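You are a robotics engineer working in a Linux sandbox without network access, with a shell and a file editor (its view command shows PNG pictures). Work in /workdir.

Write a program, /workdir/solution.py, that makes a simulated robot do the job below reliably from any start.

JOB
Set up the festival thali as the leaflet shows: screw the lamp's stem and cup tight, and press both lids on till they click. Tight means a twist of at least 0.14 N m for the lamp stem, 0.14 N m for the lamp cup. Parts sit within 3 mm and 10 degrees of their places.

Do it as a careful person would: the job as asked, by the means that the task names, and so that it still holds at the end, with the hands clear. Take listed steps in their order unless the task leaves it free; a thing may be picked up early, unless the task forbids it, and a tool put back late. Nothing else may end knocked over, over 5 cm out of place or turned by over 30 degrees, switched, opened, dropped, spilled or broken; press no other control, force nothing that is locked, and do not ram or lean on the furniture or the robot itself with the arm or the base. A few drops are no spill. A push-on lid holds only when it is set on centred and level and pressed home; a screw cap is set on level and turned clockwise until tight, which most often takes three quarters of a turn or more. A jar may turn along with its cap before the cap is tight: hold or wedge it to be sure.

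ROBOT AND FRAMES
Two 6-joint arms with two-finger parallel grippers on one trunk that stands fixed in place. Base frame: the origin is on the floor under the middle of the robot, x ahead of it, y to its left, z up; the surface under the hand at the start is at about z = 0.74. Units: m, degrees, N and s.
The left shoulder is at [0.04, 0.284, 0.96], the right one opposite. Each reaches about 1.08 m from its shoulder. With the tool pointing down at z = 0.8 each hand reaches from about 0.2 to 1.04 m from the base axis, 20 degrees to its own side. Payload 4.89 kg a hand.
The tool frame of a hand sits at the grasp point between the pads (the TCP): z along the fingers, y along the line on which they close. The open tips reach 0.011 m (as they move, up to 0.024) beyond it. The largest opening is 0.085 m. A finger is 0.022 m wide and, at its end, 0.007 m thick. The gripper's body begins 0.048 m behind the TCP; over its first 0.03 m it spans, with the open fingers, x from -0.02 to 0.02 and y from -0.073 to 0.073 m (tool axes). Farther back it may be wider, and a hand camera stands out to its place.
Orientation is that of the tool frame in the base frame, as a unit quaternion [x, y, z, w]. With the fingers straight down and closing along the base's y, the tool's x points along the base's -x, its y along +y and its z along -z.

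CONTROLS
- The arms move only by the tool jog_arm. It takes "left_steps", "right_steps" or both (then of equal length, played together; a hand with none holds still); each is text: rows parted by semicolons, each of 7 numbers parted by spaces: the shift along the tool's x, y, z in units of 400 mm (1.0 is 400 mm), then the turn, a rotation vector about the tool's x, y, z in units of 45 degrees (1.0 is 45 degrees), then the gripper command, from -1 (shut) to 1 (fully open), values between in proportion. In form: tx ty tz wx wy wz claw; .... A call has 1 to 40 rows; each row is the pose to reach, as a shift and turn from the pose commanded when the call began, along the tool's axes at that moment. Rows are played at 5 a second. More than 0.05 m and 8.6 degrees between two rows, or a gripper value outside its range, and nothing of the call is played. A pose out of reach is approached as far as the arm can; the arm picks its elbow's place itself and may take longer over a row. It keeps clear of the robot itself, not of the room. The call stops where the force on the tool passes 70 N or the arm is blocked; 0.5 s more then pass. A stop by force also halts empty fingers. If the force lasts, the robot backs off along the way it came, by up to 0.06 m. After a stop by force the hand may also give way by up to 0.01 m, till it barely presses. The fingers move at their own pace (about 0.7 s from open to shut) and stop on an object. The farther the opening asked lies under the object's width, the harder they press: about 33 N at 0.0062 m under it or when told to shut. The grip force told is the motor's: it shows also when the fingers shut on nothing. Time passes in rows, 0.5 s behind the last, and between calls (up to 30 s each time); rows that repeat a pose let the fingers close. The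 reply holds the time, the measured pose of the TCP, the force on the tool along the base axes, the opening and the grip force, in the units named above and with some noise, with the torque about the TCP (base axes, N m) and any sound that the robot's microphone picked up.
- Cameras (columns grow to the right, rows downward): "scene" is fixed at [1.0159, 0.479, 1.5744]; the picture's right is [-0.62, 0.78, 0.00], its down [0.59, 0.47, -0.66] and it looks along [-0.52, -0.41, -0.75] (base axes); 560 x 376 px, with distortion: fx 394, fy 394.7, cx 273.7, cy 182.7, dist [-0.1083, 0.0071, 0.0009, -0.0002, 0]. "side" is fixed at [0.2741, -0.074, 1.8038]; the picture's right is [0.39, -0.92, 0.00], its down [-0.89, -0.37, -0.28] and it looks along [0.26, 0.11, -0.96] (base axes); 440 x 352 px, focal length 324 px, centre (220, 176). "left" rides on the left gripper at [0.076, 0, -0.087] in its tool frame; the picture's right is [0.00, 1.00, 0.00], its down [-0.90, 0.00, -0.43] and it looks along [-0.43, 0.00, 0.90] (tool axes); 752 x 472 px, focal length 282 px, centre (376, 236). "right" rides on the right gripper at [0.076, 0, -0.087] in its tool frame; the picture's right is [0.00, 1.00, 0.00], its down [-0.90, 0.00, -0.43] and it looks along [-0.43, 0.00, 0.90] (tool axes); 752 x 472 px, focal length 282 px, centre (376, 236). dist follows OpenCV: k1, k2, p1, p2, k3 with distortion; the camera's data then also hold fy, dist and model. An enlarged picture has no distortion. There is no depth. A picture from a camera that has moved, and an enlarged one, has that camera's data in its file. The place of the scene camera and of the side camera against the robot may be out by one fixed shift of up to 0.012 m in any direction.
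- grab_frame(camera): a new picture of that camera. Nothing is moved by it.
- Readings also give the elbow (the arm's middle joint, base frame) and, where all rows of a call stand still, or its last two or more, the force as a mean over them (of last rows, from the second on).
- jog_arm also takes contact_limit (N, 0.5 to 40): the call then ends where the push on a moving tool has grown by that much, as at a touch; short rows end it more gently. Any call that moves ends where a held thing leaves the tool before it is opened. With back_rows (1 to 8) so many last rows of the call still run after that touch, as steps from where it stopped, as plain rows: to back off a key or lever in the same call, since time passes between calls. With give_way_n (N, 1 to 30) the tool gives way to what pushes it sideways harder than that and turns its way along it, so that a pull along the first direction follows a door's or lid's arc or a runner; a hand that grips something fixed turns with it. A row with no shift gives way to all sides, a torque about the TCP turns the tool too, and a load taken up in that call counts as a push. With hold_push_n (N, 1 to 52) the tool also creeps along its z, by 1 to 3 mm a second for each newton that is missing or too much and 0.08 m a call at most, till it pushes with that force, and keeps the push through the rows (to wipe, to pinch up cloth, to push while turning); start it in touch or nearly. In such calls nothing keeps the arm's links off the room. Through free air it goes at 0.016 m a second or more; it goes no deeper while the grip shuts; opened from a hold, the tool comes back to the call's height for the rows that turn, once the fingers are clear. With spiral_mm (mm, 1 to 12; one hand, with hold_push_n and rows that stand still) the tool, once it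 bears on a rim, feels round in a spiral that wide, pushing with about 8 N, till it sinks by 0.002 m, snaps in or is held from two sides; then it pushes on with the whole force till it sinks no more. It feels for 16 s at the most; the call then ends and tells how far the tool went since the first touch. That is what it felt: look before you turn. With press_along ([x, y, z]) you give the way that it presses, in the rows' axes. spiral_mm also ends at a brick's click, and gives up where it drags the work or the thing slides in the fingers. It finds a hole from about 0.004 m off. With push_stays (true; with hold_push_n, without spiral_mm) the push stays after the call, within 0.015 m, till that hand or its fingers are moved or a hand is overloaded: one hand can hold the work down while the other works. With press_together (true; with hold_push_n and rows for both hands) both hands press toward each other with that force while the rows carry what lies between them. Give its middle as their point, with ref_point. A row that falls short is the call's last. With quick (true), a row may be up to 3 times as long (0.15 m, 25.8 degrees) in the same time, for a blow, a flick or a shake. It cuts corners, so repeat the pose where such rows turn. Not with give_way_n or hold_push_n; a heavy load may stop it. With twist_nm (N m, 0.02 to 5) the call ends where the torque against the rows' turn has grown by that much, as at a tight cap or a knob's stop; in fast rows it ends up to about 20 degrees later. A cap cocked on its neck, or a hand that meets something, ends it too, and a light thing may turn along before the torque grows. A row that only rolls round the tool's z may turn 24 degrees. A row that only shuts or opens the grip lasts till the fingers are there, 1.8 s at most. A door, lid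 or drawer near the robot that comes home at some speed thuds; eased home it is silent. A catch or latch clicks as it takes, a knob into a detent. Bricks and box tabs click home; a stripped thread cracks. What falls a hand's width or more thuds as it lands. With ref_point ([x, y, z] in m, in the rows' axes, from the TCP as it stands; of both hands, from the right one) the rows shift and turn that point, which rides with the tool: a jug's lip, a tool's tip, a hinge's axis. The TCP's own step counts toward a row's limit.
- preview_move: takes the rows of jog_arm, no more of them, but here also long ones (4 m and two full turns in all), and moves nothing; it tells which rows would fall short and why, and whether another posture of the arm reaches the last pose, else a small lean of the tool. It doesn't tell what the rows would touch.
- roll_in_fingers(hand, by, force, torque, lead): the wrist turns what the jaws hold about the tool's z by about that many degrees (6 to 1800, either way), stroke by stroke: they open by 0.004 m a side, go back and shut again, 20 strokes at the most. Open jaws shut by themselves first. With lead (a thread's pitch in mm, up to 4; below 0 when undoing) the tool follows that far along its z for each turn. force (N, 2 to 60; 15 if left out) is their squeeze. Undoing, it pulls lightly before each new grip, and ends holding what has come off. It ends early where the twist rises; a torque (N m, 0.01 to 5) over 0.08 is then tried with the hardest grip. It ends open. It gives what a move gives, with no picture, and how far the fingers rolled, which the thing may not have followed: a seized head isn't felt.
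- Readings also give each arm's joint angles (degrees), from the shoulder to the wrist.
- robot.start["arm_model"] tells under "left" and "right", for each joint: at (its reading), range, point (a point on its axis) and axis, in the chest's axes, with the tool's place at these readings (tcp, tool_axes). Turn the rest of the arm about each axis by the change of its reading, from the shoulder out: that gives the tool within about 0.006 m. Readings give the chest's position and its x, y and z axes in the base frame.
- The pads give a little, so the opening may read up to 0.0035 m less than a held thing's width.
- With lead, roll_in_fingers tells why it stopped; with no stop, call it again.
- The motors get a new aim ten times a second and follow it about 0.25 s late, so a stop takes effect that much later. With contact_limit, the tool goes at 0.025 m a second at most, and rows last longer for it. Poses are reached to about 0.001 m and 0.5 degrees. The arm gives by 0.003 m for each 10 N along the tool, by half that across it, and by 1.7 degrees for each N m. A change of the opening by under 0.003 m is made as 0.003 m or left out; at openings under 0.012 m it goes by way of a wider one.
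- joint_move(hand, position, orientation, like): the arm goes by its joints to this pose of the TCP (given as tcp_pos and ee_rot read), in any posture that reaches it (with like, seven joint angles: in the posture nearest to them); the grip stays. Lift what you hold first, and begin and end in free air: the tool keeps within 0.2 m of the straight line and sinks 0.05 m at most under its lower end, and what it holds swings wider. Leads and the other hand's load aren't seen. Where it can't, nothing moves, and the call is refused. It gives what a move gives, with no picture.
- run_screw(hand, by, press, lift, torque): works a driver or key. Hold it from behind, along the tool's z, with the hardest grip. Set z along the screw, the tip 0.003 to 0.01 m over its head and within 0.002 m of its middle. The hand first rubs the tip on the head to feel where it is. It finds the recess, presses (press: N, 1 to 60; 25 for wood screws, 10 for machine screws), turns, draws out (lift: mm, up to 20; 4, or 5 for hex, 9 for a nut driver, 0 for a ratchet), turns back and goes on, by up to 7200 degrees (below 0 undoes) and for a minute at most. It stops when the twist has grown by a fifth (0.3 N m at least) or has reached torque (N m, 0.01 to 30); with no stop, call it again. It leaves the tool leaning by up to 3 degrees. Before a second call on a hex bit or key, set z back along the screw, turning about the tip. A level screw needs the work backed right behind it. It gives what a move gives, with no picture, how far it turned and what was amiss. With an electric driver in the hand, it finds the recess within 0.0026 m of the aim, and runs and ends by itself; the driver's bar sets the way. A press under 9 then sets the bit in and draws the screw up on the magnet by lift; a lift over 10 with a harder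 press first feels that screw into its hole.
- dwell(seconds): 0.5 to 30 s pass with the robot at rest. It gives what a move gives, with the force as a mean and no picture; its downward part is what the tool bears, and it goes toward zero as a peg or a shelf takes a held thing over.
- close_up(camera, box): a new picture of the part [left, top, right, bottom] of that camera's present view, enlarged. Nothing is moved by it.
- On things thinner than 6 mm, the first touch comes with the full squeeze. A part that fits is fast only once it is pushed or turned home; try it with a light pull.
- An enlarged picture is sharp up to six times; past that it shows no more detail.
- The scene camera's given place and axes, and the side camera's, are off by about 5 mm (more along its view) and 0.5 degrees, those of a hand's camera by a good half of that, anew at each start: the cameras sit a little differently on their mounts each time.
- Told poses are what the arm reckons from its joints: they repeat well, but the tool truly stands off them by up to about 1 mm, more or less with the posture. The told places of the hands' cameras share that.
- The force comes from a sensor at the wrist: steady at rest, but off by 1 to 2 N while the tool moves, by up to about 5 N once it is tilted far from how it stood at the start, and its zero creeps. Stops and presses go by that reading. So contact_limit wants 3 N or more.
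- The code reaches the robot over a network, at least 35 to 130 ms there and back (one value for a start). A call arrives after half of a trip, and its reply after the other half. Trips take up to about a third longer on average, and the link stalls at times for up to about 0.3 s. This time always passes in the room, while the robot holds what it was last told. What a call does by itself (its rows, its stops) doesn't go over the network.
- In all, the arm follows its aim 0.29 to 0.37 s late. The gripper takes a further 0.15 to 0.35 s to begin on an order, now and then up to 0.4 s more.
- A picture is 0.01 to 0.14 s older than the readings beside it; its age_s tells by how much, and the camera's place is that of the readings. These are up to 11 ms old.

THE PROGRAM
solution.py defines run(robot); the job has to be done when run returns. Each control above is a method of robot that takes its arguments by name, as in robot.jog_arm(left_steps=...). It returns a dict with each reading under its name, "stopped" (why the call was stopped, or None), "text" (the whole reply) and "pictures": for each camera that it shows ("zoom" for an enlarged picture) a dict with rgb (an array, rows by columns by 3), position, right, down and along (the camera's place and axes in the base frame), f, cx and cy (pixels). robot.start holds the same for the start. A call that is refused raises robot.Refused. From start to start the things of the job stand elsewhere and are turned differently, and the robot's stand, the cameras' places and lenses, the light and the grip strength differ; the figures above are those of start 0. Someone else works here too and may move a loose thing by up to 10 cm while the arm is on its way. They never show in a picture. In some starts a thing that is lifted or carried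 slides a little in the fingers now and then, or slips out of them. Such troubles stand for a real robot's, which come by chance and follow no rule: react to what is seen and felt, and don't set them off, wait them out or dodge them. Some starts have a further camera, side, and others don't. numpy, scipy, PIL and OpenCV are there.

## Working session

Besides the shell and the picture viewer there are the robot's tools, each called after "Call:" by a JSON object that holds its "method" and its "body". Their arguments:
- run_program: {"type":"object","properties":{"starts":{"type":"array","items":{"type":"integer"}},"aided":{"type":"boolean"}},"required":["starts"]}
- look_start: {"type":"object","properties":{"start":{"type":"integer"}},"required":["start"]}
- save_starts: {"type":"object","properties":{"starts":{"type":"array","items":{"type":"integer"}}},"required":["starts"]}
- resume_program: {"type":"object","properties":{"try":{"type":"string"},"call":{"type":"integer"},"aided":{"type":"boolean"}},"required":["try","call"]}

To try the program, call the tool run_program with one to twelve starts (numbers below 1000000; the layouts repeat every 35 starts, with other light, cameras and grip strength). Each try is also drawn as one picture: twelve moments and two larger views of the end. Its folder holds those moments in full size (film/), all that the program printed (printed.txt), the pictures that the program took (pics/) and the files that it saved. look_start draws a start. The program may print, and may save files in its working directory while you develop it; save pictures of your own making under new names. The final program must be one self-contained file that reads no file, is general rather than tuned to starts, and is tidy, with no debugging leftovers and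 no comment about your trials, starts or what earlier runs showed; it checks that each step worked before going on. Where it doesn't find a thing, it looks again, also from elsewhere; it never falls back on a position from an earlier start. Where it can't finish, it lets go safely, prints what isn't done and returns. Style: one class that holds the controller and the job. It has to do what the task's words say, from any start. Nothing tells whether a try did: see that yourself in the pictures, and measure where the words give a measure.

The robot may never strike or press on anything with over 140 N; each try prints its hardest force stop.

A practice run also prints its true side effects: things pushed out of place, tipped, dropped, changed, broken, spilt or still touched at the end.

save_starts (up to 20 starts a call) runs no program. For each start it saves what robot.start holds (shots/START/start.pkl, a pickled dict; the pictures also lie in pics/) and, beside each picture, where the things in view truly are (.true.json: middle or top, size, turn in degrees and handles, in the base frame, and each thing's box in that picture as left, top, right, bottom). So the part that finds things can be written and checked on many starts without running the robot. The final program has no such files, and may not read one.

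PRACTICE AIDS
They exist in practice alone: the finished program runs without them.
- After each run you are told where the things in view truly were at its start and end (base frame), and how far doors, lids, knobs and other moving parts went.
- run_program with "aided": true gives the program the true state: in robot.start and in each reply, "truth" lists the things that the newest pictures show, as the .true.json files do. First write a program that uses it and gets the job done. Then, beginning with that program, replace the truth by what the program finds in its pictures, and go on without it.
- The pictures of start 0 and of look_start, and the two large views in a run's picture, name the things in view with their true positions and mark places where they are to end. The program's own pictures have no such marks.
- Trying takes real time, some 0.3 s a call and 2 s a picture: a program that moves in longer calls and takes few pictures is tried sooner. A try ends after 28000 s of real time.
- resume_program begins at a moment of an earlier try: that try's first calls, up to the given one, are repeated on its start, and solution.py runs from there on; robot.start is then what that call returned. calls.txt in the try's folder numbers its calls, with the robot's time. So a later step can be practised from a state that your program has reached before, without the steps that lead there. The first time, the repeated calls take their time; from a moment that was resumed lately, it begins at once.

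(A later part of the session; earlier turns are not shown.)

```bash
cd /workdir && cat src/a_head.py src/b_parts.py src/c_geom.py
```

```text
"""Sets up the festival thali with two arms and their hand cameras.

Each part is known by its shape and paint, and is found by fitting that model to close-ups.
It is stood upright if it lies, measured again in the fingers, seated by feel and then looked at.

Lengths are in metres unless a table says millimetres. A pose is a 4 x 4 matrix. The frame of a
part has its origin in the middle of its foot and z along its axis.
"""
from functools import lru_cache
from itertools import combinations, product
from types import SimpleNamespace

import cv2
import numpy as np
from scipy.optimize import least_squares
from scipy.spatial.distance import cdist
from scipy.spatial.transform import Rotation

MM = 0.001
UP = np.array([0.0, 0.0, 1.0])
DOWN = np.diag([-1.0, 1.0, -1.0])

# ------------------------------------------------------------------------------------- the job

# The parts in the leaflet's order, in degrees and mm:
#   place    bearing of the part's place on the plate
#   on       the part that carries it
#   foot     height of its foot over the plate's floor when it is home
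#   short    how far short of home it is set down or let go
#   tips     height of the fingertips over its foot while it is held
#   squeeze  how far under its width the jaws are driven
#   fixing   screwed tight, pressed home, set down by feel, or eased in where the fingers cannot follow
COLUMNS = ("place", "on", "foot", "short", "tips", "squeeze", "fixing")
JOB = {name: SimpleNamespace(**dict(zip(COLUMNS, row))) for name, *row in [
    ("stem", 180, None, 0, 4.4, 23, 15, "screw"),
    ("cup", 180, "stem", 52.2, 4.4, 9, 15, "screw"),
    ("bowl", -60, None, 0, 0, 12, 15, "set"),
    ("rice pot", -120, None, 0, 0, 10, 15, "set"),
    ("powder pot", 120, None, 0, 0, 10, 15, "set"),
    ("laddoo", -60, "bowl", 4.8, 5, 15, 1.2, "ease"),
    ("rice lid", -120, "rice pot", 26, 2, 14.5, 15, "press"),
    ("powder lid", 120, "powder pot", 26, 2, 14.5, 15, "press"),
    ("bell", 60, None, 0, 0, 52, 15, "set"),
    ("urn", 0, None, 0, 0, 18, 15, "set"),
    ("tea light", 180, "cup", 65.3, 0, 7.5, 3, "set"),
    ("crown", 0, "urn", 49.5, 0, 15, 4, "set"),
    ("coconut", 0, "crown", 61, 4, 23, 8, "ease"),
]}
LEAF_BEARING = -90
LEAST_TORQUE, GOOD_TORQUE, THREAD_PITCH = 0.14, 0.21, 0.001

# ------------------------------------------------------------------------------------- the kit

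# Outlines of the turned parts from the foot up: radius and height in mm. A word names the paint
# of the stretches that follow it.
POT = "{0} 0,0 19,0 19.8,.9 19.8,26 brass 16.4,26 16.4,30.8 15.4,32.1 {1} 14.4,32.1 0,32.1"
LID = ("{0} 0,7 16.7,7 16.7,.9 17.8,0 19.9,0 19.9,8.8 10.7,13.2 brass 5.2,13.2 5.2,17 6.8,17.9 6.8,24.5 "
       "5.6,26 0,26")
OUTLINES = {
    "stem": "brass 0,9 3.3,9 3.3,0 18.9,0 18.9,8.1 7,15.8 7,22.2 13.9,26.1 13.9,38.3 7,42.2 7,48.3 "
            "11,52.2 2.8,52.2 2.8,60 0,60",
    "cup": "brass 0,9 3.2,9 3.2,0 11.9,0 14.4,3.2 22.9,9.1 23.8,12.1 23.8,18.3 23.5,19.1 20.5,19.1 "
           "19.6,17.9 19.6,13.1 0,13.1",
    "bowl": "steel 0,0 19.8,0 19.8,6.9 26.3,12.2 27.5,22.4 25.3,22.4 15.5,4.3 0,4.3",
    "rice pot": POT.format("green", "white"),
    "powder pot": POT.format("red", "powder"),
    "laddoo": "white 0,0 13.4,0 18.2,13 orange 17.1,13 17.7,18.6 17,23 15.2,27.2 12.5,30.8 8.8,33.6 "
              "4.6,35.4 0,36",
    "rice lid": LID.format("green"),
    "powder lid": LID.format("red"),
    "bell": "brass 0,0 19.8,0 19.8,5.3 15.3,13.9 13.4,27.7 5.8,34.9 4.9,40 4.9,60 7.5,62.9 7.5,69.5 "
            "2,75.8 0,75.8",
    "urn": "copper 0,0 19.6,0 19.6,7.9 23.4,12.4 25.9,17.1 red 28.1,21.6 copper 28.1,27.7 26.6,32.3 "
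           "24.4,37.3 20.7,42 15.9,45.8 15.9,53 19,57 19,57.7 13.3,57.7 12.5,48.1 0,48.1",
    "tea light": "white 0,0 steel 18.9,0 white 18.9,15.7 0,15.7",
    "crown": "leaf 0,0 9.9,0 11.7,1.2 11.7,8.3 17.7,8.3 17.7,19.6 12.8,19.6 11.3,18.4 11.3,12.6 0,12.6",
    "coconut": "brown 0,0 10.7,0 10.7,9.1 14.1,12.8 16.2,17.4 17.2,21.9 17.3,26.5 16.4,30.9 14.6,35.1 "
               "12,38.8 8.4,42.4 5.9,45.2 2,52.9 0,52.9",
}
# Up to this height in mm a part's edges are frilled and make poor guides.
FRILLS = {"laddoo": 13.5}
# Parts whose two ends look alike but for a wick, and its length in mm.
WICKS = {"tea light": 5}
# A leaf of the crown in mm: radius and height of its root, its lean in degrees, its thickness, and
# its half widths along its length.
LEAF_ROOT, LEAF_LEAN, LEAF_THICKNESS = (17, 16), 22.8, 1.5
LEAF_WIDTHS = [(0, 3.4), (9, 7.5), (19.8, 5), (29.3, 0.2)]
# Each paint's hues, from glossy to matt, and their scatter. A hue is the pair log(red / green),
# log(blue / green), counted from the hue of the board. The second stands in for the first where
# it mirrors the plate; the last two are the background.
HUES = {
    "brass": ((0.22, -0.38), (0.46, -0.75), 0.11),
    "mirroring brass": ((0.62, -0.78), (0.88, -1.35), 0.15),
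    "steel": ((0.10, 0.22), (0.18, 0.10), 0.035),
    "white": ((0.12, 0.12), (0.22, 0.04), 0.035),
    "green": ((-0.12, -0.16), (-0.85, -0.45), 0.07),
    "leaf": ((-0.07, -0.12), (-0.55, -0.90), 0.055),
    "red": ((0.55, 0.06), (1.70, 0.22), 0.10),
    "powder": ((1.25, 0.02), (1.55, -0.05), 0.06),
    "orange": ((0.50, -0.60), (0.58, -1.25), 0.05),
    "copper": ((0.60, -0.30), (1.10, -0.95), 0.06),
    "brown": ((0.45, -0.06), (0.58, -0.32), 0.04),
    "board": ((-0.03, 0.01), (0.03, 0.0), 0.03),
    "wood": ((0.23, 0.03), (0.35, -0.09), 0.03),
}
PAINTS = list(HUES)

# The plate's frame lies in the middle of its floor, with the stud on the side of -x.
PLATE_RADIUS, PLATE_FLOOR, PLATE_RIM = 0.14, 0.005, 0.016
SEAT_CIRCLE, RING_RADII, RING_HEIGHT, STUD_HEIGHT = 0.086, (0.0207, 0.0237), 0.005, 0.008
RINGS = range(-120, 121, 60)
PETAL = [(50, 0, 0), (46, 2.1, 0), (42, 3.9, 0), (38, 5.4, 0), (34, 6.6, 0)]
BOARD_SIZE = np.array([0.32, 0.8, 0.009])
EASEL_SIZE = np.array([0.193, 0.42, 0.265])


# ------------------------------------------------------------------------------------ geometry

def length(vector):
    return float(np.linalg.norm(vector))


def unit(vector):
    return vector / np.maximum(np.linalg.norm(vector, axis=-1, keepdims=True), 1e-12)


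def angle_between(a, b):
    return float(np.degrees(np.arccos(np.clip(unit(a) @ unit(b), -1, 1))))


def pose_of(place=(0, 0, 0), axes=np.eye(3)):
    pose = np.eye(4)
    pose[:3, :3], pose[:3, 3] = axes, place
    return pose


def turn(axis, degrees):
    """The rotation matrix about an axis."""
    return Rotation.from_rotvec(unit(np.asarray(axis, float)) * degrees, degrees=True).as_matrix()


def swing(a, b):
    """The least rotation that takes direction a to direction b."""
    axis = np.cross(a, b)
    if np.linalg.norm(axis) < 1e-9:
        axis = np.cross(a, (0.6, 0.64, 0.48))
    return turn(axis, angle_between(a, b))


def apply(pose, points):
    return np.asarray(points) @ pose[:3, :3].T + pose[:3, 3]


def inverse(pose):
    return pose_of(-pose[:3, 3] @ pose[:3, :3], pose[:3, :3].T)


def shifted(pose, by):
    return pose_of(pose[:3, 3] + by, pose[:3, :3])


def turned(pose, rotation, about):
    return pose_of(about + rotation @ (pose[:3, 3] - about), rotation @ pose[:3, :3])


def tilt_of(pose):
    return angle_between(pose[:3, 2], UP)


def heading(degrees):
    """Level unit vectors at these angles from x."""
    angle = np.radians(degrees)
    return np.stack([np.cos(angle), np.sin(angle), np.zeros_like(angle)], -1)


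def nearest_zero(degrees, period):
    """The angle, less as many periods as bring it nearest to zero."""
    return (degrees + period / 2) % period - period / 2


def bearing(vector):
    return float(np.degrees(np.arctan2(vector[1], vector[0])))


# -------------------------------------------------------------------------------------- shapes
#
# A shape has wires and a skin. A wire row is a point of an edge, its tangent, the normals of the
# two faces that meet there and how clearly the edge shows when both are in view. A skin row is a
# surface point, its normal, its area and the number of its paint.

def wire_rows(points, tangents, face_a, face_b, clarity):
    columns = np.broadcast_arrays(points, tangents, face_a, face_b)
    return np.hstack([*columns, np.full((len(points), 1), clarity)])


def polygon_wires(corners, face, spacing):
    rows = []
    for a, b in zip(corners, np.roll(corners, -1, axis=0)):
        count = max(1, round(np.linalg.norm(b - a) / spacing))
        along = (np.arange(count)[:, None] + 0.5) / count
        rows.append(wire_rows(a + along * (b - a), unit(b - a), face, face, 1.0))
    return np.vstack(rows)


def circle_wires(middle, radius, count):
    angles = np.arange(count) * 360 / count
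    return wire_rows(middle + radius * heading(angles), heading(angles + 90), UP, UP, 1.0)


def flat_shape(wires):
    """A shape that consists of lines alone."""
    return SimpleNamespace(wires=wires, outline=None, skin=None, leaves=[], middle=np.zeros(3))


def parse_outline(text):
    corners, paints = [], []
    for word in text.split():
        if word in PAINTS:
            paint = PAINTS.index(word)
        else:
            corners.append([float(value) * MM for value in word.split(",")])
            paints.append(paint)
    return np.array(corners), paints[:-1]


def turned_shape(outline, paints, spacing=0.0022):
    steps = np.diff(outline, axis=0)
    normals = unit(steps[:, ::-1] * (1, -1))
    wires, skin = [], []

    def ring(radius, gap):
        count = max(6, round(2 * np.pi * radius / gap))
        return (np.arange(count) + 0.5) * 360 / count

    def spun(pair, angles):
        return pair[0] * heading(angles) + pair[1] * UP

    for k in range(1, len(outline) - 1):
        angles = ring(outline[k, 0], spacing)
        bend = angle_between(normals[k - 1], normals[k])
        clarity = 1.0 if paints[k - 1] != paints[k] else 0.5 * (bend > 40)
        wires.append(wire_rows(spun(outline[k], angles), heading(angles + 90),
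                               spun(normals[k - 1], angles), spun(normals[k], angles), clarity))
    for start, step, normal, paint in zip(outline, steps, normals, paints):
        count = max(1, round(length(step) / 0.004))
        for point in start + (np.arange(count)[:, None] + 0.5) / count * step:
            angles = ring(point[0], 0.005)
            area = 2 * np.pi * point[0] * length(step) / count / len(angles)
            skin.append(np.hstack([spun(point, angles), spun(normal, angles),
                                   np.tile((area, paint), (len(angles), 1))]))
    radius, height = outline.max(axis=0)
    solid = np.zeros((round(height / GRAIN) + 9, round(radius / GRAIN) + 9), np.uint8)
    mirrored = np.vstack([outline, outline[::-1] * (-1, 1)])
    cv2.fillPoly(solid, [np.round((mirrored / GRAIN + (0, 4)) * 16).astype(np.int32)], 1, shift=4)
    return SimpleNamespace(outline=outline, normals=normals, wires=np.vstack(wires), skin=np.vstack(skin),
                           solid=cv2.erode(solid, np.ones((5, 5), np.uint8)) > 0, leaves=[],
                           radius=radius, height=height, middle=height / 2 * UP)


def add_leaves(shape):
    widths = np.array(LEAF_WIDTHS) * MM
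    corners = np.array([(0, width, along) for along, width in [*widths, *widths[::-1] * (1, -1)]])
    blade = np.array([(0, side * width, along) for side in (-0.6, 0, 0.6)
                      for along, width in (widths[1:] + widths[:-1]) / 2])
    root = pose_of(np.insert(LEAF_ROOT, 1, 0) * MM, turn((0, 1, 0), LEAF_LEAN))
    for angle in range(0, 360, 72):
        leaf = pose_of(axes=turn(UP, angle)) @ root
        outline, face = apply(leaf, corners), leaf[:3, 0]
        shape.leaves.append((outline, face))
        for side in (face, -face):
            wires = polygon_wires(outline + side * LEAF_THICKNESS * MM / 2, side, 0.0022)
            wires[:, 9:] = np.column_stack([np.cross(wires[:, 3:6], face), np.full(len(wires), 0.2)])
            rest = np.tile([*side, 3.2e-5, PAINTS.index("leaf")], (len(blade), 1))
            shape.wires = np.vstack([shape.wires, wires])
            shape.skin = np.vstack([shape.skin, np.hstack([apply(leaf, blade), rest])])
    shape.radius, _, shape.height = apply(root, corners).max(axis=0)
    shape.middle = shape.height / 2 * UP


GRAIN = 0.0002


@lru_cache(maxsize=None)
def shape_of(name):
    shape = turned_shape(*parse_outline(OUTLINES[name]))
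    if name == "crown":
        add_leaves(shape)
    shape.frill, shape.wick = FRILLS.get(name, -1) * MM, WICKS.get(name, 0) * MM
    shape.cloud = np.vstack([shape.wires[::2, :3], shape.skin[:, :3]])
    return shape


def middle_of(name, pose):
    return apply(pose, shape_of(name).middle)


def hidden_by_shape(shape, points, eye):
    """Which points the shape hides from the eye; all is in the shape's own frame."""
    rays = unit(eye - points)
    nearest = np.maximum(np.sum((shape.middle - points) * rays, axis=1) - 0.04, 0)
    reach = np.geomspace(0.001, 0.07, 22)
    samples = points[:, None] + (nearest[:, None] + reach)[..., None] * rays[:, None]
    rows, columns = shape.solid.shape
    row = np.clip(samples[..., 2] / GRAIN + 4.5, 0, rows - 1).astype(int)
    column = np.minimum(np.hypot(samples[..., 0], samples[..., 1]) / GRAIN + 0.5, columns - 1).astype(int)
    hidden = shape.solid[row, column].any(axis=1)
    for corners, face in shape.leaves:
        slope = rays @ face
        distance = (corners[0] - points) @ face / np.where(abs(slope) < 1e-6, 1e-6, slope)
        inward = np.cross(face, np.roll(corners, -1, axis=0) - corners)
        sides = (points + distance[:, None] * rays) @ inward.T - np.sum(inward * corners, axis=1)
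        hidden |= (distance > 0.003) & ((sides > 0).all(axis=1) | (sides < 0).all(axis=1))
    return hidden


def edges_seen(shape, eye):
    """Points, tangents and weights of the edges that show from the eye. Edges that cover each other
    share their weight."""
    wires = shape.wires
    sight = eye - wires[:, :3]
    face_a, face_b = np.sum(sight * wires[:, 6:9], 1) > 0, np.sum(sight * wires[:, 9:12], 1) > 0
    rows = np.hstack([wires[:, :6], np.where(face_a != face_b, 1.0, face_a * wires[:, 12])[:, None]])
    if shape.outline is not None:
        flanks = [rows]
        for a, b, (out, up) in zip(shape.outline, shape.outline[1:], shape.normals):
            cosine = (a[0] - up * (eye[2] - a[1]) / out) / (np.hypot(*eye[:2]) + 1e-9) if out > 0.01 else 1
            count = round(np.hypot(*(b - a)) / 0.0018)
            if abs(cosine) < 1 and count:
                line = a + (np.arange(count)[:, None] + 0.5) / count * (b - a)
                for way in heading(bearing(eye) + np.degrees(np.arccos(cosine)) * np.array([-1, 1])):
                    basis = np.array([way, UP])
                    flanks.append(np.hstack([line @ basis, np.tile([*unit(b - a) @ basis, 1], (count, 1))]))
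        rows = np.vstack(flanks)
    rows = rows[rows[:, 6] > 0]
    if shape.outline is not None:
        rows = rows[~hidden_by_shape(shape, rows[:, :3], eye)]
    rays = unit(eye - rows[:, :3])
    weights = rows[:, 6] * np.linalg.norm(np.cross(rows[:, 3:6], rays), axis=1)
    if shape.outline is not None:
        apart = cdist(rays, rays, "sqeuclidean") * np.sum((eye - shape.middle) ** 2)
        weights /= np.maximum(1, np.exp(-apart / (2 * MM ** 2)) @ weights / 1.2)
        weights[rows[:, 2] < shape.frill] *= 0.3
    return rows[:, :3], rows[:, 3:6], weights


def skin_seen(shape, eye):
    """Points, paints and apparent areas of the shape's skin that show from the eye."""
    facing = np.sum(unit(eye - shape.skin[:, :3]) * shape.skin[:, 3:6], axis=1)
    front = np.flatnonzero(facing > 0.2)
    front = front[~hidden_by_shape(shape, shape.skin[front, :3], eye)]
    return shape.skin[front, :3], shape.skin[front, 7].astype(int), shape.skin[front, 6] * facing[front]


def ring_marks(place):
    """The top of a ring at this bearing on the plate."""
    middle = SEAT_CIRCLE * heading(place) + RING_HEIGHT * UP
    return flat_shape(np.vstack([circle_wires(middle, radius, 24) for radius in RING_RADII]))


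@lru_cache(maxsize=None)
def plate_marks(rings=False):
    """The print on the plate's floor and, if asked, the tops of its rings."""
    wires = [circle_wires(0.12 * way, 0.0022, 6) for way in heading(np.arange(0, 360, 6))]
    wires.append(circle_wires(np.zeros(3), 0.01, 24))
    petal = np.array(PETAL) * MM
    for angle, side in product(range(0, 360, 30), (-1, 1)):
        line = petal * (1, side, 1) @ turn(UP, angle).T
        wires.append(wire_rows((line[1:] + line[:-1]) / 2, unit(np.diff(line, axis=0)), UP, UP, 1.0))
    if rings:
        wires += [ring_marks(place).wires for place in RINGS]
    return flat_shape(np.vstack(wires))


@lru_cache(maxsize=None)
def plate_cloud():
    """The tops of the plate's rings and of its stud."""
    tops = [(place, radius, RING_HEIGHT) for place, radius in product(RINGS, RING_RADII)] + [(180, 0.003, STUD_HEIGHT)]
    return np.vstack([SEAT_CIRCLE * heading(place) + radius * heading(np.arange(0, 360, 4)) + height * UP
                      for place, radius, height in tops])


@lru_cache(maxsize=None)
def board_outline():
    corners = np.array([(-1, -1, 0), (1, -1, 0), (1, 1, 0), (-1, 1, 0)]) * BOARD_SIZE / 2
    return flat_shape(polygon_wires(corners, UP, 0.008))


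@lru_cache(maxsize=None)
def easel_outline():
    """The leaflet, which is the front of a tent; the tent's frame lies in the middle of its foot."""
    corners = np.array([(-0.5, -0.5, 0), (-0.5, 0.5, 0), (0, 0.5, 1), (0, -0.5, 1)]) * EASEL_SIZE
    return flat_shape(polygon_wires(corners, np.array([-0.94, 0, 0.34]), 0.008))


@lru_cache(maxsize=None)
def easel_cloud():
    """The tent, made a little larger than it is."""
    x, y = np.meshgrid(np.linspace(-0.5, 0.5, 101), np.linspace(-0.5, 0.5, 111))
    return np.stack([x, y, 1 - 2 * abs(x)], -1).reshape(-1, 3) * (EASEL_SIZE + 0.012)


# ------------------------------------------------------------------------------------ the hand

def tip_reach(opening):
    """How far the fingertips stand beyond the TCP."""
    return np.sqrt(0.05715 ** 2 - (opening / 2 - 0.0058) ** 2) - 0.0328


def hand_boxes(opening):
    """Low and high corners of boxes, in the tool frame, that enclose the hand. The pads come first."""
    half, tip = opening / 2 / MM, tip_reach(opening) / MM
    finger = [(11, half, half + 7, tip - 38, tip),
              (8, half + 7, half + 13, tip - 42, tip - 6.5),
              (17, half, half + 22, tip - 52, tip - 38),
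              (17, half, min(half + 36, 73), tip - 68, tip - 45),
              (19, 0, max(half + 31, 65), -96, tip - 68)]
    boxes = [((-x, min(side * a, side * b), back), (x, max(side * a, side * b), front))
             for x, a, b, back, front in finger for side in (-1, 1)]
    boxes += [((-20, -half - 5, -80), (20, half + 5, -46)), ((-40, -42, -190), (40, 42, -76)),
              ((40, -24, -126), (102, 24, -78)), ((-58, -24, -131), (-32, 24, -78)),
              ((-50, -50, -310), (50, 50, -190))]
    return np.array(boxes) * MM


def hidden_by_hand(points, eye, opening):
    """Which points the fingers hide from the eye; all is in the tool frame."""
    boxes = hand_boxes(opening)[:11] + np.array([[-0.0006], [0.0006]])
    rays = eye - points
    crossings = (boxes[None] - points[:, None, None]) / np.where(rays == 0, 1e-9, rays)[:, None, None]
    enter, leave = crossings.min(axis=2).max(axis=2), crossings.max(axis=2).min(axis=2)
    return ((enter < leave) & (leave > 0) & (enter < 1)).any(axis=1)
```

```bash
cd /workdir && cat src/d_vision.py
```

```text
# -------------------------------------------------------------------------------------- vision
#
# A view holds a picture (rgb, f, centre), the pose of its camera (x right, y down, z along), the
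# colour that the board has for this camera, and the pose and opening of the hand that carries it.

def project(view, points):
    local = apply(inverse(view.camera), points)
    return view.centre + view.f * local[..., :2] / np.maximum(local[..., 2:], 1e-3)


def ray_to_level(view, pixel, height):
    """Where the ray through a pixel meets the level plane at this height."""
    ray = view.camera[:3, :3] @ np.append((np.asarray(pixel) - view.centre) / view.f, 1)
    return view.camera[:3, 3] + ray * (height - view.camera[2, 3]) / min(ray[2], -1e-3)


def slid_to_height(view, shape, pose, rise):
    """The pose, moved along the line of sight till it has risen by so much."""
    sight = apply(pose, shape.middle) - view.camera[:3, 3]
    return shifted(pose, sight * rise / sight[2])


def gap(shape, pose, ground):
    """How high the shape floats; ground is a function that gives the height under points."""
    points = apply(pose, shape.cloud)
    return float(np.min(points[:, 2] - ground(points)))


def oddness(shape, pose, ground):
    """How unlikely it is that the shape rests like this: afloat, toppling or upside down."""
    points = apply(pose, shape.cloud)
    gaps = points[:, 2] - ground(points)
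    support = cv2.convexHull(np.float32(points[gaps < gaps.min() + 0.002, :2]))
    overhang = -cv2.pointPolygonTest(support, tuple(apply(pose, shape.middle)[:2]), True)
    propped = np.ptp(points[:, 2] - gaps) > 0.002
    askew = not propped and (1 < tilt_of(pose) < 45 or overhang > 0.006)
    return min(1, (gaps.min() / 0.012) ** 2) + 0.3 * askew + 0.3 * (tilt_of(pose) > 120)


def sample(image, pixels):
    pixels = np.asarray(pixels, np.float32)
    flat = pixels.reshape(len(pixels), -1, 2)
    values = cv2.remap(image, flat, None, cv2.INTER_LINEAR, borderMode=cv2.BORDER_CONSTANT)
    return values.reshape(pixels.shape[:-1] + image.shape[2:])


def with_edges(view, grain):
    """Adds the measures of the picture's edges to a view whose pixels are about grain wide."""
    log = np.log(cv2.GaussianBlur(view.rgb, (0, 0), 0.8) + 15)
    grey = log.mean(axis=2, keepdims=True)
    channels = 0.6 * grey + 1.6 * (log - grey)
    dx, dy = cv2.Sobel(channels, -1, 1, 0, scale=1 / 8), cv2.Sobel(channels, -1, 0, 1, scale=1 / 8)
    view.tensor = np.dstack([(dx * dx).sum(2), (dx * dy).sum(2), (dy * dy).sum(2)])
    view.faint = 0.012 + 2 * np.sqrt(np.percentile(view.tensor[..., 0] + view.tensor[..., 2], 30))
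    view.grain, view.maps, view.paints = grain, None, None
    return view


def focus(view, point, radius, grain):
    """The view as a camera would see it that looks straight at the point."""
    sight = point - view.camera[:3, 3]
    axes = swing(view.camera[:3, 2], sight) @ view.camera[:3, :3]
    half = round(radius / grain)
    near = SimpleNamespace(**vars(view))
    near.camera = pose_of(view.camera[:3, 3], axes)
    near.f, near.centre = np.linalg.norm(sight) / grain, np.array([half, half], float)

    def lens(of):
        return np.array([[of.f, 0, of.centre[0]], [0, of.f, of.centre[1]], [0, 0, 1]])

    def warp(image):
        mapping = lens(near) @ axes.T @ view.camera[:3, :3] @ np.linalg.inv(lens(view))
        return cv2.warpPerspective(image, mapping, (2 * half + 1,) * 2, borderMode=cv2.BORDER_REPLICATE)

    near.rgb = warp(cv2.GaussianBlur(view.rgb, (0, 0), max(0.6, 0.45 * view.f / near.f)))
    near.inside = warp(view.inside)
    return with_edges(near, grain)


def paint_odds(rgb, board_colour):
    """For each paint: by what logarithm it explains each colour better than just anything would."""
    log = np.log((rgb + 6) / (board_colour + 6))
    hue = log[..., [0, 2]] - log[..., 1:2]
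    noise = 0.8 / (rgb.min(axis=-1) + 6)
    densities = []
    for start, end, scatter in HUES.values():
        line = np.subtract(end, start)
        along = np.clip((hue - start) @ line / (line @ line), 0, 1)
        variance = scatter ** 2 + noise ** 2
        miss = np.sum((hue - start - along[..., None] * line) ** 2, axis=-1) / variance
        area = 2 * np.pi * variance + np.sqrt(2 * np.pi * variance) * np.linalg.norm(line)
        densities.append((1 + miss / 6) ** -4 / area)
    anything = 0.5 * np.mean(densities, axis=0) + 0.25 * (densities[-2] + densities[-1]) + 0.02
    odds = np.log(0.15 + 0.85 * np.minimum(np.array(densities) / anything, 7))
    brass, mirroring, steel, white = odds[:4]
    glare = (rgb.max(axis=-1) > 245) | (rgb[..., 1] > 2.1 * board_colour[1])
    odds[0], odds[3] = np.maximum(brass, mirroring - 0.3), np.where(glare, np.maximum(white, steel), white)
    return np.float32(np.where(glare, np.maximum(odds, 0.5), odds))


def paint_maps(view):
    if view.paints is None:
        view.paints = paint_odds(cv2.GaussianBlur(view.rgb, (0, 0), 0.7), view.board_colour)
    return view.paints


def edge_strength(view, tensor, across):
    """The contrast across this direction and, from 0 to 1, how clearly that is an edge."""
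    x, y = across[..., 0], across[..., 1]
    normal = tensor[..., 0] * x * x + 2 * tensor[..., 1] * x * y + tensor[..., 2] * y * y
    along = tensor[..., 0] + tensor[..., 2] - normal
    contrast = np.maximum(normal - 5 * along, 0)
    return np.sqrt(contrast), contrast / (contrast + view.faint ** 2)


def in_sight(view, points, blockers=()):
    """Which points are in the picture and hidden by neither the fingers nor a blocker."""
    eye, to_tool = view.camera[:3, 3], inverse(view.tool)
    seen = sample(view.inside, project(view, points)) > 0.99
    seen &= ~hidden_by_hand(apply(to_tool, points), apply(to_tool, eye), view.opening)
    for shape, pose in blockers:
        seen &= ~hidden_by_shape(shape, apply(inverse(pose), points), apply(inverse(pose), eye))
    return seen


def model_edges(view, shape, pose, blockers=()):
    """The edges that the shape would show: own points, own tangents and weights."""
    points, tangents, weights = edges_seen(shape, apply(inverse(pose), view.camera[:3, 3]))
    seen = in_sight(view, apply(pose, points), blockers) if len(points) else []
    return points[seen], tangents[seen], weights[seen]


def pixels_and_normals(view, pose, points, tangents):
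    pixels = project(view, apply(pose, points))
    along = unit(project(view, apply(pose, points + tangents * 1e-4)) - pixels)
    return pixels, along[:, ::-1] * (1, -1)


def match_edges(view, pixels, across, spread):
    """For each model edge: the offset in pixels of the likeliest edge near it, and the trust in it."""
    reach = int(2.5 * spread + 2)
    steps = np.arange(-reach, reach + 1)
    tensor = sample(view.tensor, pixels[:, None] + steps[:, None] * across[:, None])
    contrast, strength = edge_strength(view, tensor, across[:, None])
    before, at, after = contrast[:, :-2], contrast[:, 1:-1], contrast[:, 2:]
    peaks = (at >= before) & (at > after)
    offsets = steps[1:-1] + (after - before) / np.where(peaks, 4 * at - 2 * (before + after), np.inf)
    trust = peaks * strength[:, 1:-1] * np.exp(-0.5 * (offsets / spread) ** 2)
    best = np.arange(len(pixels)), (trust * np.sqrt(at)).argmax(axis=1)
    return offsets[best], trust[best]


def edge_equations(view, pose, edges, spread):
    """Edge points in the base frame, how their offsets change as they move, the offsets and weights."""
    points, tangents, weights = edges
    pixels, across = pixels_and_normals(view, pose, points, tangents)
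    offsets, trust = match_edges(view, pixels, across, spread / view.grain)
    world = apply(pose, points)
    local = apply(inverse(view.camera), world)
    inward = -np.sum(across * local[:, :2], axis=1) / local[:, 2]
    slopes = np.column_stack([across, inward]) * view.f / local[:, 2:] @ view.camera[:3, :3].T
    return world, slopes * view.grain, offsets * view.grain, weights * trust


ANY_WAY, ON_THE_LEVEL, UNTILTED, UNTURNED = (0, 1, 2, 3, 4, 5), (0, 1, 5), (0, 1, 2, 5), (0, 1, 2)


def refine(views, shape, pose, spreads, free=ANY_WAY, blockers=(), ground=None):
    """Draws the shape's edges onto those of the pictures.

    The spreads say how far to look in each round. Of the shifts along and the turns about x, y
    and z, only the free ones change. Where the ground is given, the shape rests on it.
    """
    free, scale = list(free), np.array([1, 1, 1, 40, 40, 40])
    for spread in spreads:
        edges = [model_edges(view, shape, pose, blockers) for view in views]
        for _ in range(3):
            middle = apply(pose, shape.middle)
            matrix, vector = np.eye(6) * 0.02, np.zeros(6)
            for view, seen in zip(views, edges):
                if len(seen[0]):
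                    world, slopes, offsets, weights = edge_equations(view, pose, seen, spread)
                    rows = np.hstack([slopes, np.cross(world - middle, slopes)]) * scale
                    matrix += rows.T @ (rows * weights[:, None])
                    vector += rows.T @ (offsets * weights)
            if ground:
                matrix[2, 2] += 1.0
                vector[2] -= gap(shape, pose, ground)
            step = np.zeros(6)
            step[free] = np.linalg.solve(matrix[np.ix_(free, free)], vector[free]) * scale[free]
            pose = shifted(turned(pose, Rotation.from_rotvec(step[3:]).as_matrix(), middle), step[:3])
    return pose


def edge_support(views, shape, pose, blockers=(), spread=0.0005):
    """The share of the shape's edges that the pictures bear out, and how many edge points show."""
    borne, count = 0.0, 0.0
    for view in views:
        edges = model_edges(view, shape, pose, blockers)
        if len(edges[0]):
            borne += edge_equations(view, pose, edges, spread)[3].sum()
            count += edges[2].sum()
    return borne / max(count, 12), count / len(views)


def paint_support(views, shape, pose, blockers=()):
    """The mean odds of the shape's paints in the pictures, and the area that shows."""
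    total, area = 0.0, 0.0
    for view in views:
        points, paints, areas = skin_seen(shape, apply(inverse(pose), view.camera[:3, 3]))
        seen = in_sight(view, apply(pose, points), blockers)
        column, row = np.round(project(view, apply(pose, points[seen]))).astype(int).T
        total += paint_maps(view)[paints[seen], row, column] @ areas[seen]
        area += areas[seen].sum()
    return total / max(area, 1e-4), area / len(views)


def judge(views, shape, pose, blockers=()):
    """A sighting: the pose, the evidence for it, and whether that is enough to believe it."""
    edges, count = edge_support(views, shape, pose, blockers)
    paint, area = paint_support(views, shape, pose, blockers)
    return SimpleNamespace(pose=pose, edges=edges, paint=paint, sure=edges + 0.12 * paint > 0.58,
                           evidence=(edges - 0.45) * np.sqrt(count / 20) + paint * area / 0.003)


def evidence_maps(view):
    """One map for each of twelve edge directions, widened so that a near miss counts."""
    if view.maps is None:
        maps = [edge_strength(view, view.tensor, way)[1] for way in heading(np.arange(12) * 15.0)]
        widened = [cv2.GaussianBlur(cv2.dilate(np.float32(m), np.ones((3, 3))), (0, 0), 1.0) for m in maps]
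        view.maps = np.array(widened) * view.inside
    return view.maps


def sweep(view, shape, guesses, reach):
    """Slides the shape over the picture. A guess is a pose and the rolls about the line of sight to
    try with it. Gives the best pose for each, the best of all first."""
    maps = evidence_maps(view)
    if shape.skin is not None:
        maps = np.concatenate([maps, paint_maps(view) * view.inside])
    reach = round(reach / view.grain / 2) * 2
    maps = np.pad(maps, ((0, 0), (reach, reach), (reach, reach)))
    size, last = maps.shape[1], len(view.rgb) - 1
    shifts = np.array(list(product(range(-reach, reach + 1, 2), repeat=2)))
    eye, axes, results = view.camera[:3, 3], view.camera[:3, :3], []
    for pose, rolls in guesses:
        points, tangents, weights = edges_seen(shape, apply(inverse(pose), eye))
        pixels, across = pixels_and_normals(view, pose, points, tangents)
        directions = np.degrees(np.arctan2(across[:, 1], across[:, 0]))
        weights, paints = weights / max(weights.sum(), 1), np.zeros(0, int)
        if shape.skin is not None:
            points, paints, areas = (row[::2] for row in skin_seen(shape, apply(inverse(pose), eye)))
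            pixels = np.vstack([pixels, project(view, apply(pose, points))])
            weights = np.concatenate([weights, 0.2 * areas / areas.sum()])
        for roll in rolls:
            spots = (pixels - view.centre) @ turn(UP, roll)[:2, :2].T + view.centre
            column, row = np.clip(np.round(spots), 0, last).astype(int).T + reach
            layer = np.concatenate([np.round((directions + roll) / 15).astype(int) % 12, paints + 12])
            cells = ((layer * size + row) * size + column)[:, None] + shifts @ (1, size)
            scores = np.float32(weights) @ maps.take(cells)
            moved = axes[:, :2] @ shifts[scores.argmax()] * view.grain
            results.append((scores.max(), shifted(turned(pose, turn(axes[:, 2], roll), eye), moved)))
    return [pose for _, pose in sorted(results, key=lambda result: -result[0])]


def any_attitude(view, shape, middle):
    """Guesses for a part whose middle is on the line of sight, turned any way."""
    axes = view.camera[:3, :3]
    guesses, half_turn = [], 22 if shape.height > 0.055 else 15
    for lean, spin in product(np.linspace(0, 180, half_turn + 1), range(0, 72, 12) if shape.leaves else [0]):
        attitude = axes @ turn((1, 0, 0), lean) @ turn(UP, spin)
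        count = max(1, round(2 * half_turn * np.sin(np.radians(lean))))
        guesses.append((pose_of(middle - attitude @ shape.middle, attitude), np.arange(count) * 360 / count))
    return guesses


def distinct(poses, count):
    """The first poses whose axes differ clearly from each other."""
    chosen = []
    for pose in poses:
        if len(chosen) < count and all(angle_between(pose[:3, 2], other[:3, 2]) > 17 for other in chosen):
            chosen.append(pose)
    return chosen


def ranged(views, shape, pose, free, blockers):
    """The pose, fitted to the first view and slid along its line of sight till the last view agrees."""
    pose = refine(views[:1], shape, pose, (0.0018, 0.001), free, blockers)
    poses = [slid_to_height(views[0], shape, pose, rise) for rise in np.linspace(-0.016, 0.016, 17)]
    return max(poses, key=lambda slid: judge(views[-1:], shape, slid, blockers).evidence)


def recognise(views, shape, spot, ground, reach=0.012, blockers=()):
    """The likeliest sighting of a part near the spot. The search is in the first view. The part rests
    on the ground if that is given, and else may be perched on anything."""

    def rested(pose):
        for _ in range(2 if ground else 0):
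            pose = slid_to_height(views[0], shape, pose, -gap(shape, pose, ground))
        return pose

    def fitted(pose, free):
        pose = rested(pose) if ground else ranged(coarse, shape, pose, free, blockers)
        pose = refine(coarse, shape, pose, (0.0018, 0.001, 0.0007), free, blockers, ground)
        sighting = judge(coarse, shape, pose, blockers)
        sighting.evidence += 0.15 * (free == UNTILTED) - (oddness(shape, pose, ground) if ground else 0.2)
        sighting.free = free
        return sighting

    spot = apply(rested(pose_of(spot - shape.middle)), shape.middle)
    coarse = [focus(view, spot, 0.052 + reach, 0.0006) for view in views]
    standing = [(pose_of(spot - shape.middle, turn(UP, spin)), [0]) for spin in range(0, 72, 8)]
    sightings = [fitted(sweep(coarse[0], shape, standing, reach)[0], UNTILTED)]
    sightings += [fitted(pose, ANY_WAY) for pose in
                  distinct(sweep(coarse[0], shape, any_attitude(coarse[0], shape, spot), reach), 7)]
    best = max(sightings, key=lambda sighting: sighting.evidence)
    fine = [focus(view, apply(best.pose, shape.middle), 0.046, 0.0003) for view in views]
    best.pose = refine(fine, shape, best.pose, (0.0006, 0.0004), best.free, blockers, ground)
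    return best


def follow(views, shape, guesses, reach, blockers=()):
    """The likeliest sighting of a part that should be near the first guess, or else near another."""
    middle = apply(guesses[0], shape.middle)
    coarse = [focus(view, middle, 0.046 + reach, 0.0005) for view in views]
    swept = sweep(coarse[0], shape, [(pose, [0]) for pose in guesses], reach)
    sightings = []
    for pose, free in [(guesses[0], UNTURNED), (guesses[0], ANY_WAY)] + [(pose, ANY_WAY) for pose in swept[:3]]:
        sighting = judge(coarse, shape, refine(coarse, shape, pose, (0.0015, 0.001, 0.0007), free, blockers),
                         blockers)
        sighting.evidence += 0.03 * (free == UNTURNED) - 0.01 * angle_between(sighting.pose[:3, 2], guesses[0][:3, 2])
        sighting.free = free
        sightings.append(sighting)
    best = max(sightings, key=lambda sighting: sighting.evidence)
    fine = [focus(view, apply(best.pose, shape.middle), 0.046, 0.0003) for view in views]
    best.pose = refine(fine, shape, best.pose, (0.0005, 0.0003), best.free, blockers)
    return best


def shows_speck(view, point):
    """Whether a small mark stands out from a plain face at this point."""
    near = focus(view, point, 0.016, 0.0002)
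    log = np.log(near.rgb + 6)
    contrast = abs(cv2.GaussianBlur(log, (0, 0), 2) - cv2.GaussianBlur(log, (0, 0), 6)).max(axis=2)
    out = np.hypot(*(np.indices(contrast.shape) - near.centre[0])) * near.grain
    return contrast[out < 0.004].max() > 0.03 + 2 * np.percentile(contrast[(out > 0.006) & (out < 0.009)], 90)


def right_way_round(views, shape, pose, expected):
    """The pose, turned end for end if the part's wick calls for that. Where no end shows clearly, it
    is the one nearer to the expected pose."""
    if not shape.wick:
        return pose
    down, up = sorted([pose, pose @ pose_of(shape.height * UP, DOWN)], key=lambda end: end[2, 2])
    wick = apply(up, (shape.height + shape.wick / 2) * UP)
    facing = [view for view in views if angle_between(view.camera[:3, 3] - wick, up[:3, 2]) < 45]
    if facing:
        return up if any(shows_speck(view, wick) for view in facing) else down
    return max(down, up, key=lambda end: end[:3, 2] @ expected[:3, 2])


def fit_plate(views, guess, turns, reach, free=UNTILTED, blockers=()):
    """The pose of the plate and the support for it. The search is in the first view."""
    marks = plate_marks(rings=True)
    coarse = [focus(view, guess[:3, 3], 0.135 + reach, 0.0009) for view in views]
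    guesses = [(shifted(turned(guess, turn(UP, angle), guess[:3, 3]), depth * coarse[0].camera[:3, 2]), [0])
               for angle in turns for depth in (-0.005, 0, 0.005)]
    fits = [refine(coarse, marks, pose, (0.0015, 0.001), free, blockers)
            for pose in [guess] + sweep(coarse[0], marks, guesses, reach)[:min(6, len(turns))]]
    pose = max(fits, key=lambda fit: edge_support(coarse, marks, fit, blockers, 0.0007)[0])
    fine, marks = [focus(view, pose[:3, 3], 0.15, 0.0004) for view in views], plate_marks(rings=False)
    pose = refine(fine, marks, pose, (0.0007, 0.0004), free, blockers)
    return pose, edge_support(fine, marks, pose, blockers, 0.0004)[0]


def stud_toward_gap(view, plate):
    """Of the plate's six turns that look alike, the one that has the stud where no ring is."""
    near, ring = focus(view, plate[:3, 3], 0.135, 0.0006), ring_marks(180)
    turns = [plate @ pose_of(axes=turn(UP, angle)) for angle in range(0, 360, 60)]
    return min(turns, key=lambda pose: edge_support([near], ring, pose, spread=0.001)[0])


def reddest_disc(view, height):
    """The middle of the disc on this level that looks most like the plate's red floor."""
    step = 0.005
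    grid = np.stack(np.meshgrid(np.arange(0.2, 1.1, step), np.arange(-0.55, 0.6, step), [height]), -1)[:, :, 0]
    red, green, blue = np.moveaxis(sample(cv2.GaussianBlur(view.rgb, (0, 0), 0.8), project(view, grid)) + 6, -1, 0)
    out = np.hypot(*np.mgrid[-34:35, -34:35]) * step
    disc = np.float32(out < 0.122) - np.float32((out > 0.13) & (out < 0.17))
    scores = cv2.filter2D(np.float32((red > 1.5 * green) & (blue > 0.75 * green)), -1, disc)
    return grid.reshape(-1, 3)[scores.argmax()]


def stand_outs(view, covers):
    """Pixels at which something small stands out from board and table: first by its colour, then by
    its brightness. Covers are clouds of points whose outlines are left out."""
    odds, pixels = paint_maps(view), []
    colourful = (odds[:-2].max(axis=0) - odds[-2:].max(axis=0)) / 2
    grey = cv2.GaussianBlur(np.log(view.rgb.mean(axis=2) + 6), (0, 0), 1.5)
    bright = (cv2.morphologyEx(grey, cv2.MORPH_TOPHAT, np.ones((45, 45), np.uint8)) - 0.25) / 0.25
    for measure in (colourful, bright):
        foreign = np.float32(np.clip(measure, 0, 1))
        for cloud in covers:
            cv2.fillConvexPoly(foreign, cv2.convexHull(np.int32(np.clip(project(view, cloud), -9999, 9999))), 0)
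        blobs = cv2.GaussianBlur(foreign, (0, 0), 6) - cv2.GaussianBlur(foreign, (0, 0), 16)
        rows, columns = np.nonzero((blobs == cv2.dilate(blobs, np.ones((15, 15), np.uint8))) & (blobs > 0.12))
        for pixel in np.column_stack([columns, rows])[np.argsort(-blobs[rows, columns])]:
            if all(length(pixel - other) > 7 for other in pixels):
                pixels.append(pixel)
    return pixels


def paint_share(view, shape, spot):
    """How much of the picture round a spot has the shape's paints."""
    near = focus(view, spot, 0.022, 0.001)
    return float(np.mean(paint_maps(near)[np.unique(shape.skin[:, 7]).astype(int)].max(axis=0) > 0.45))


def fit_outline(views, shape, guess, reach, turns):
    """The pose of a large thing that stands on the level, from its outline in wide views."""
    wires = shape.wires
    offsets = np.arange(-reach, reach + 0.001, 0.006)
    shifts = np.array(list(product(offsets, offsets, [0])))
    best = -1, guess
    for angle in turns:
        pose, scores = turned(guess, turn(UP, angle), guess[:3, 3]), 0
        points = apply(pose, wires[:, :3]) + shifts[:, None]
        for view in views:
            across = pixels_and_normals(view, pose, wires[:, :3], wires[:, 3:6])[1]
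            layer = np.round(np.degrees(np.arctan2(across[:, 1], across[:, 0])) / 15).astype(int) % 12
            pixels = np.clip(project(view, points), 0, np.array(view.inside.shape[::-1]) - 1)
            column, row = np.moveaxis(np.round(pixels).astype(int), -1, 0)
            scores = scores + evidence_maps(view)[layer, row, column].mean(axis=1)
        if scores.max() > best[0]:
            best = scores.max(), shifted(pose, shifts[scores.argmax()])
    pose = refine(views, shape, best[1], (0.004, 0.002), ON_THE_LEVEL)
    return pose, edge_support(views, shape, pose, spread=0.003)[0]


def solve_mount(views, plates):
    """The shift and turn of a hand camera that bring its views of the plate to agree, the plate's
    pose, and the angle by which the views still disagree."""
    marks = plate_marks(rings=False).wires[::5, :3]
    shown = [marks[in_sight(view, apply(plate, marks))] for view, plate in zip(views, plates)]
    targets = [project(view, apply(plate, points)) / view.f for view, plate, points in zip(views, plates, shown)]

    def unpack(x):
        return (pose_of(x[:3], Rotation.from_rotvec(x[3:6]).as_matrix()),
                pose_of(x[6:9], turn(UP, np.degrees(x[9]))))

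    def errors(x):
        fault, plate = unpack(x)
        local = [apply(inverse(view.camera @ fault) @ plate, points) for view, points in zip(views, shown)]
        misses = [(p[:, :2] / p[:, 2:] + view.centre / view.f - target).ravel()
                  for p, view, target in zip(local, views, targets)]
        return np.concatenate(misses + [x[:3] * 0.2, x[3:6] * 0.1])

    result = least_squares(errors, [0] * 6 + [*plates[0][:3, 3], np.radians(bearing(plates[0][:3, 0]))])
    return (*unpack(result.x), float(np.sqrt(np.mean(result.fun ** 2))))
```

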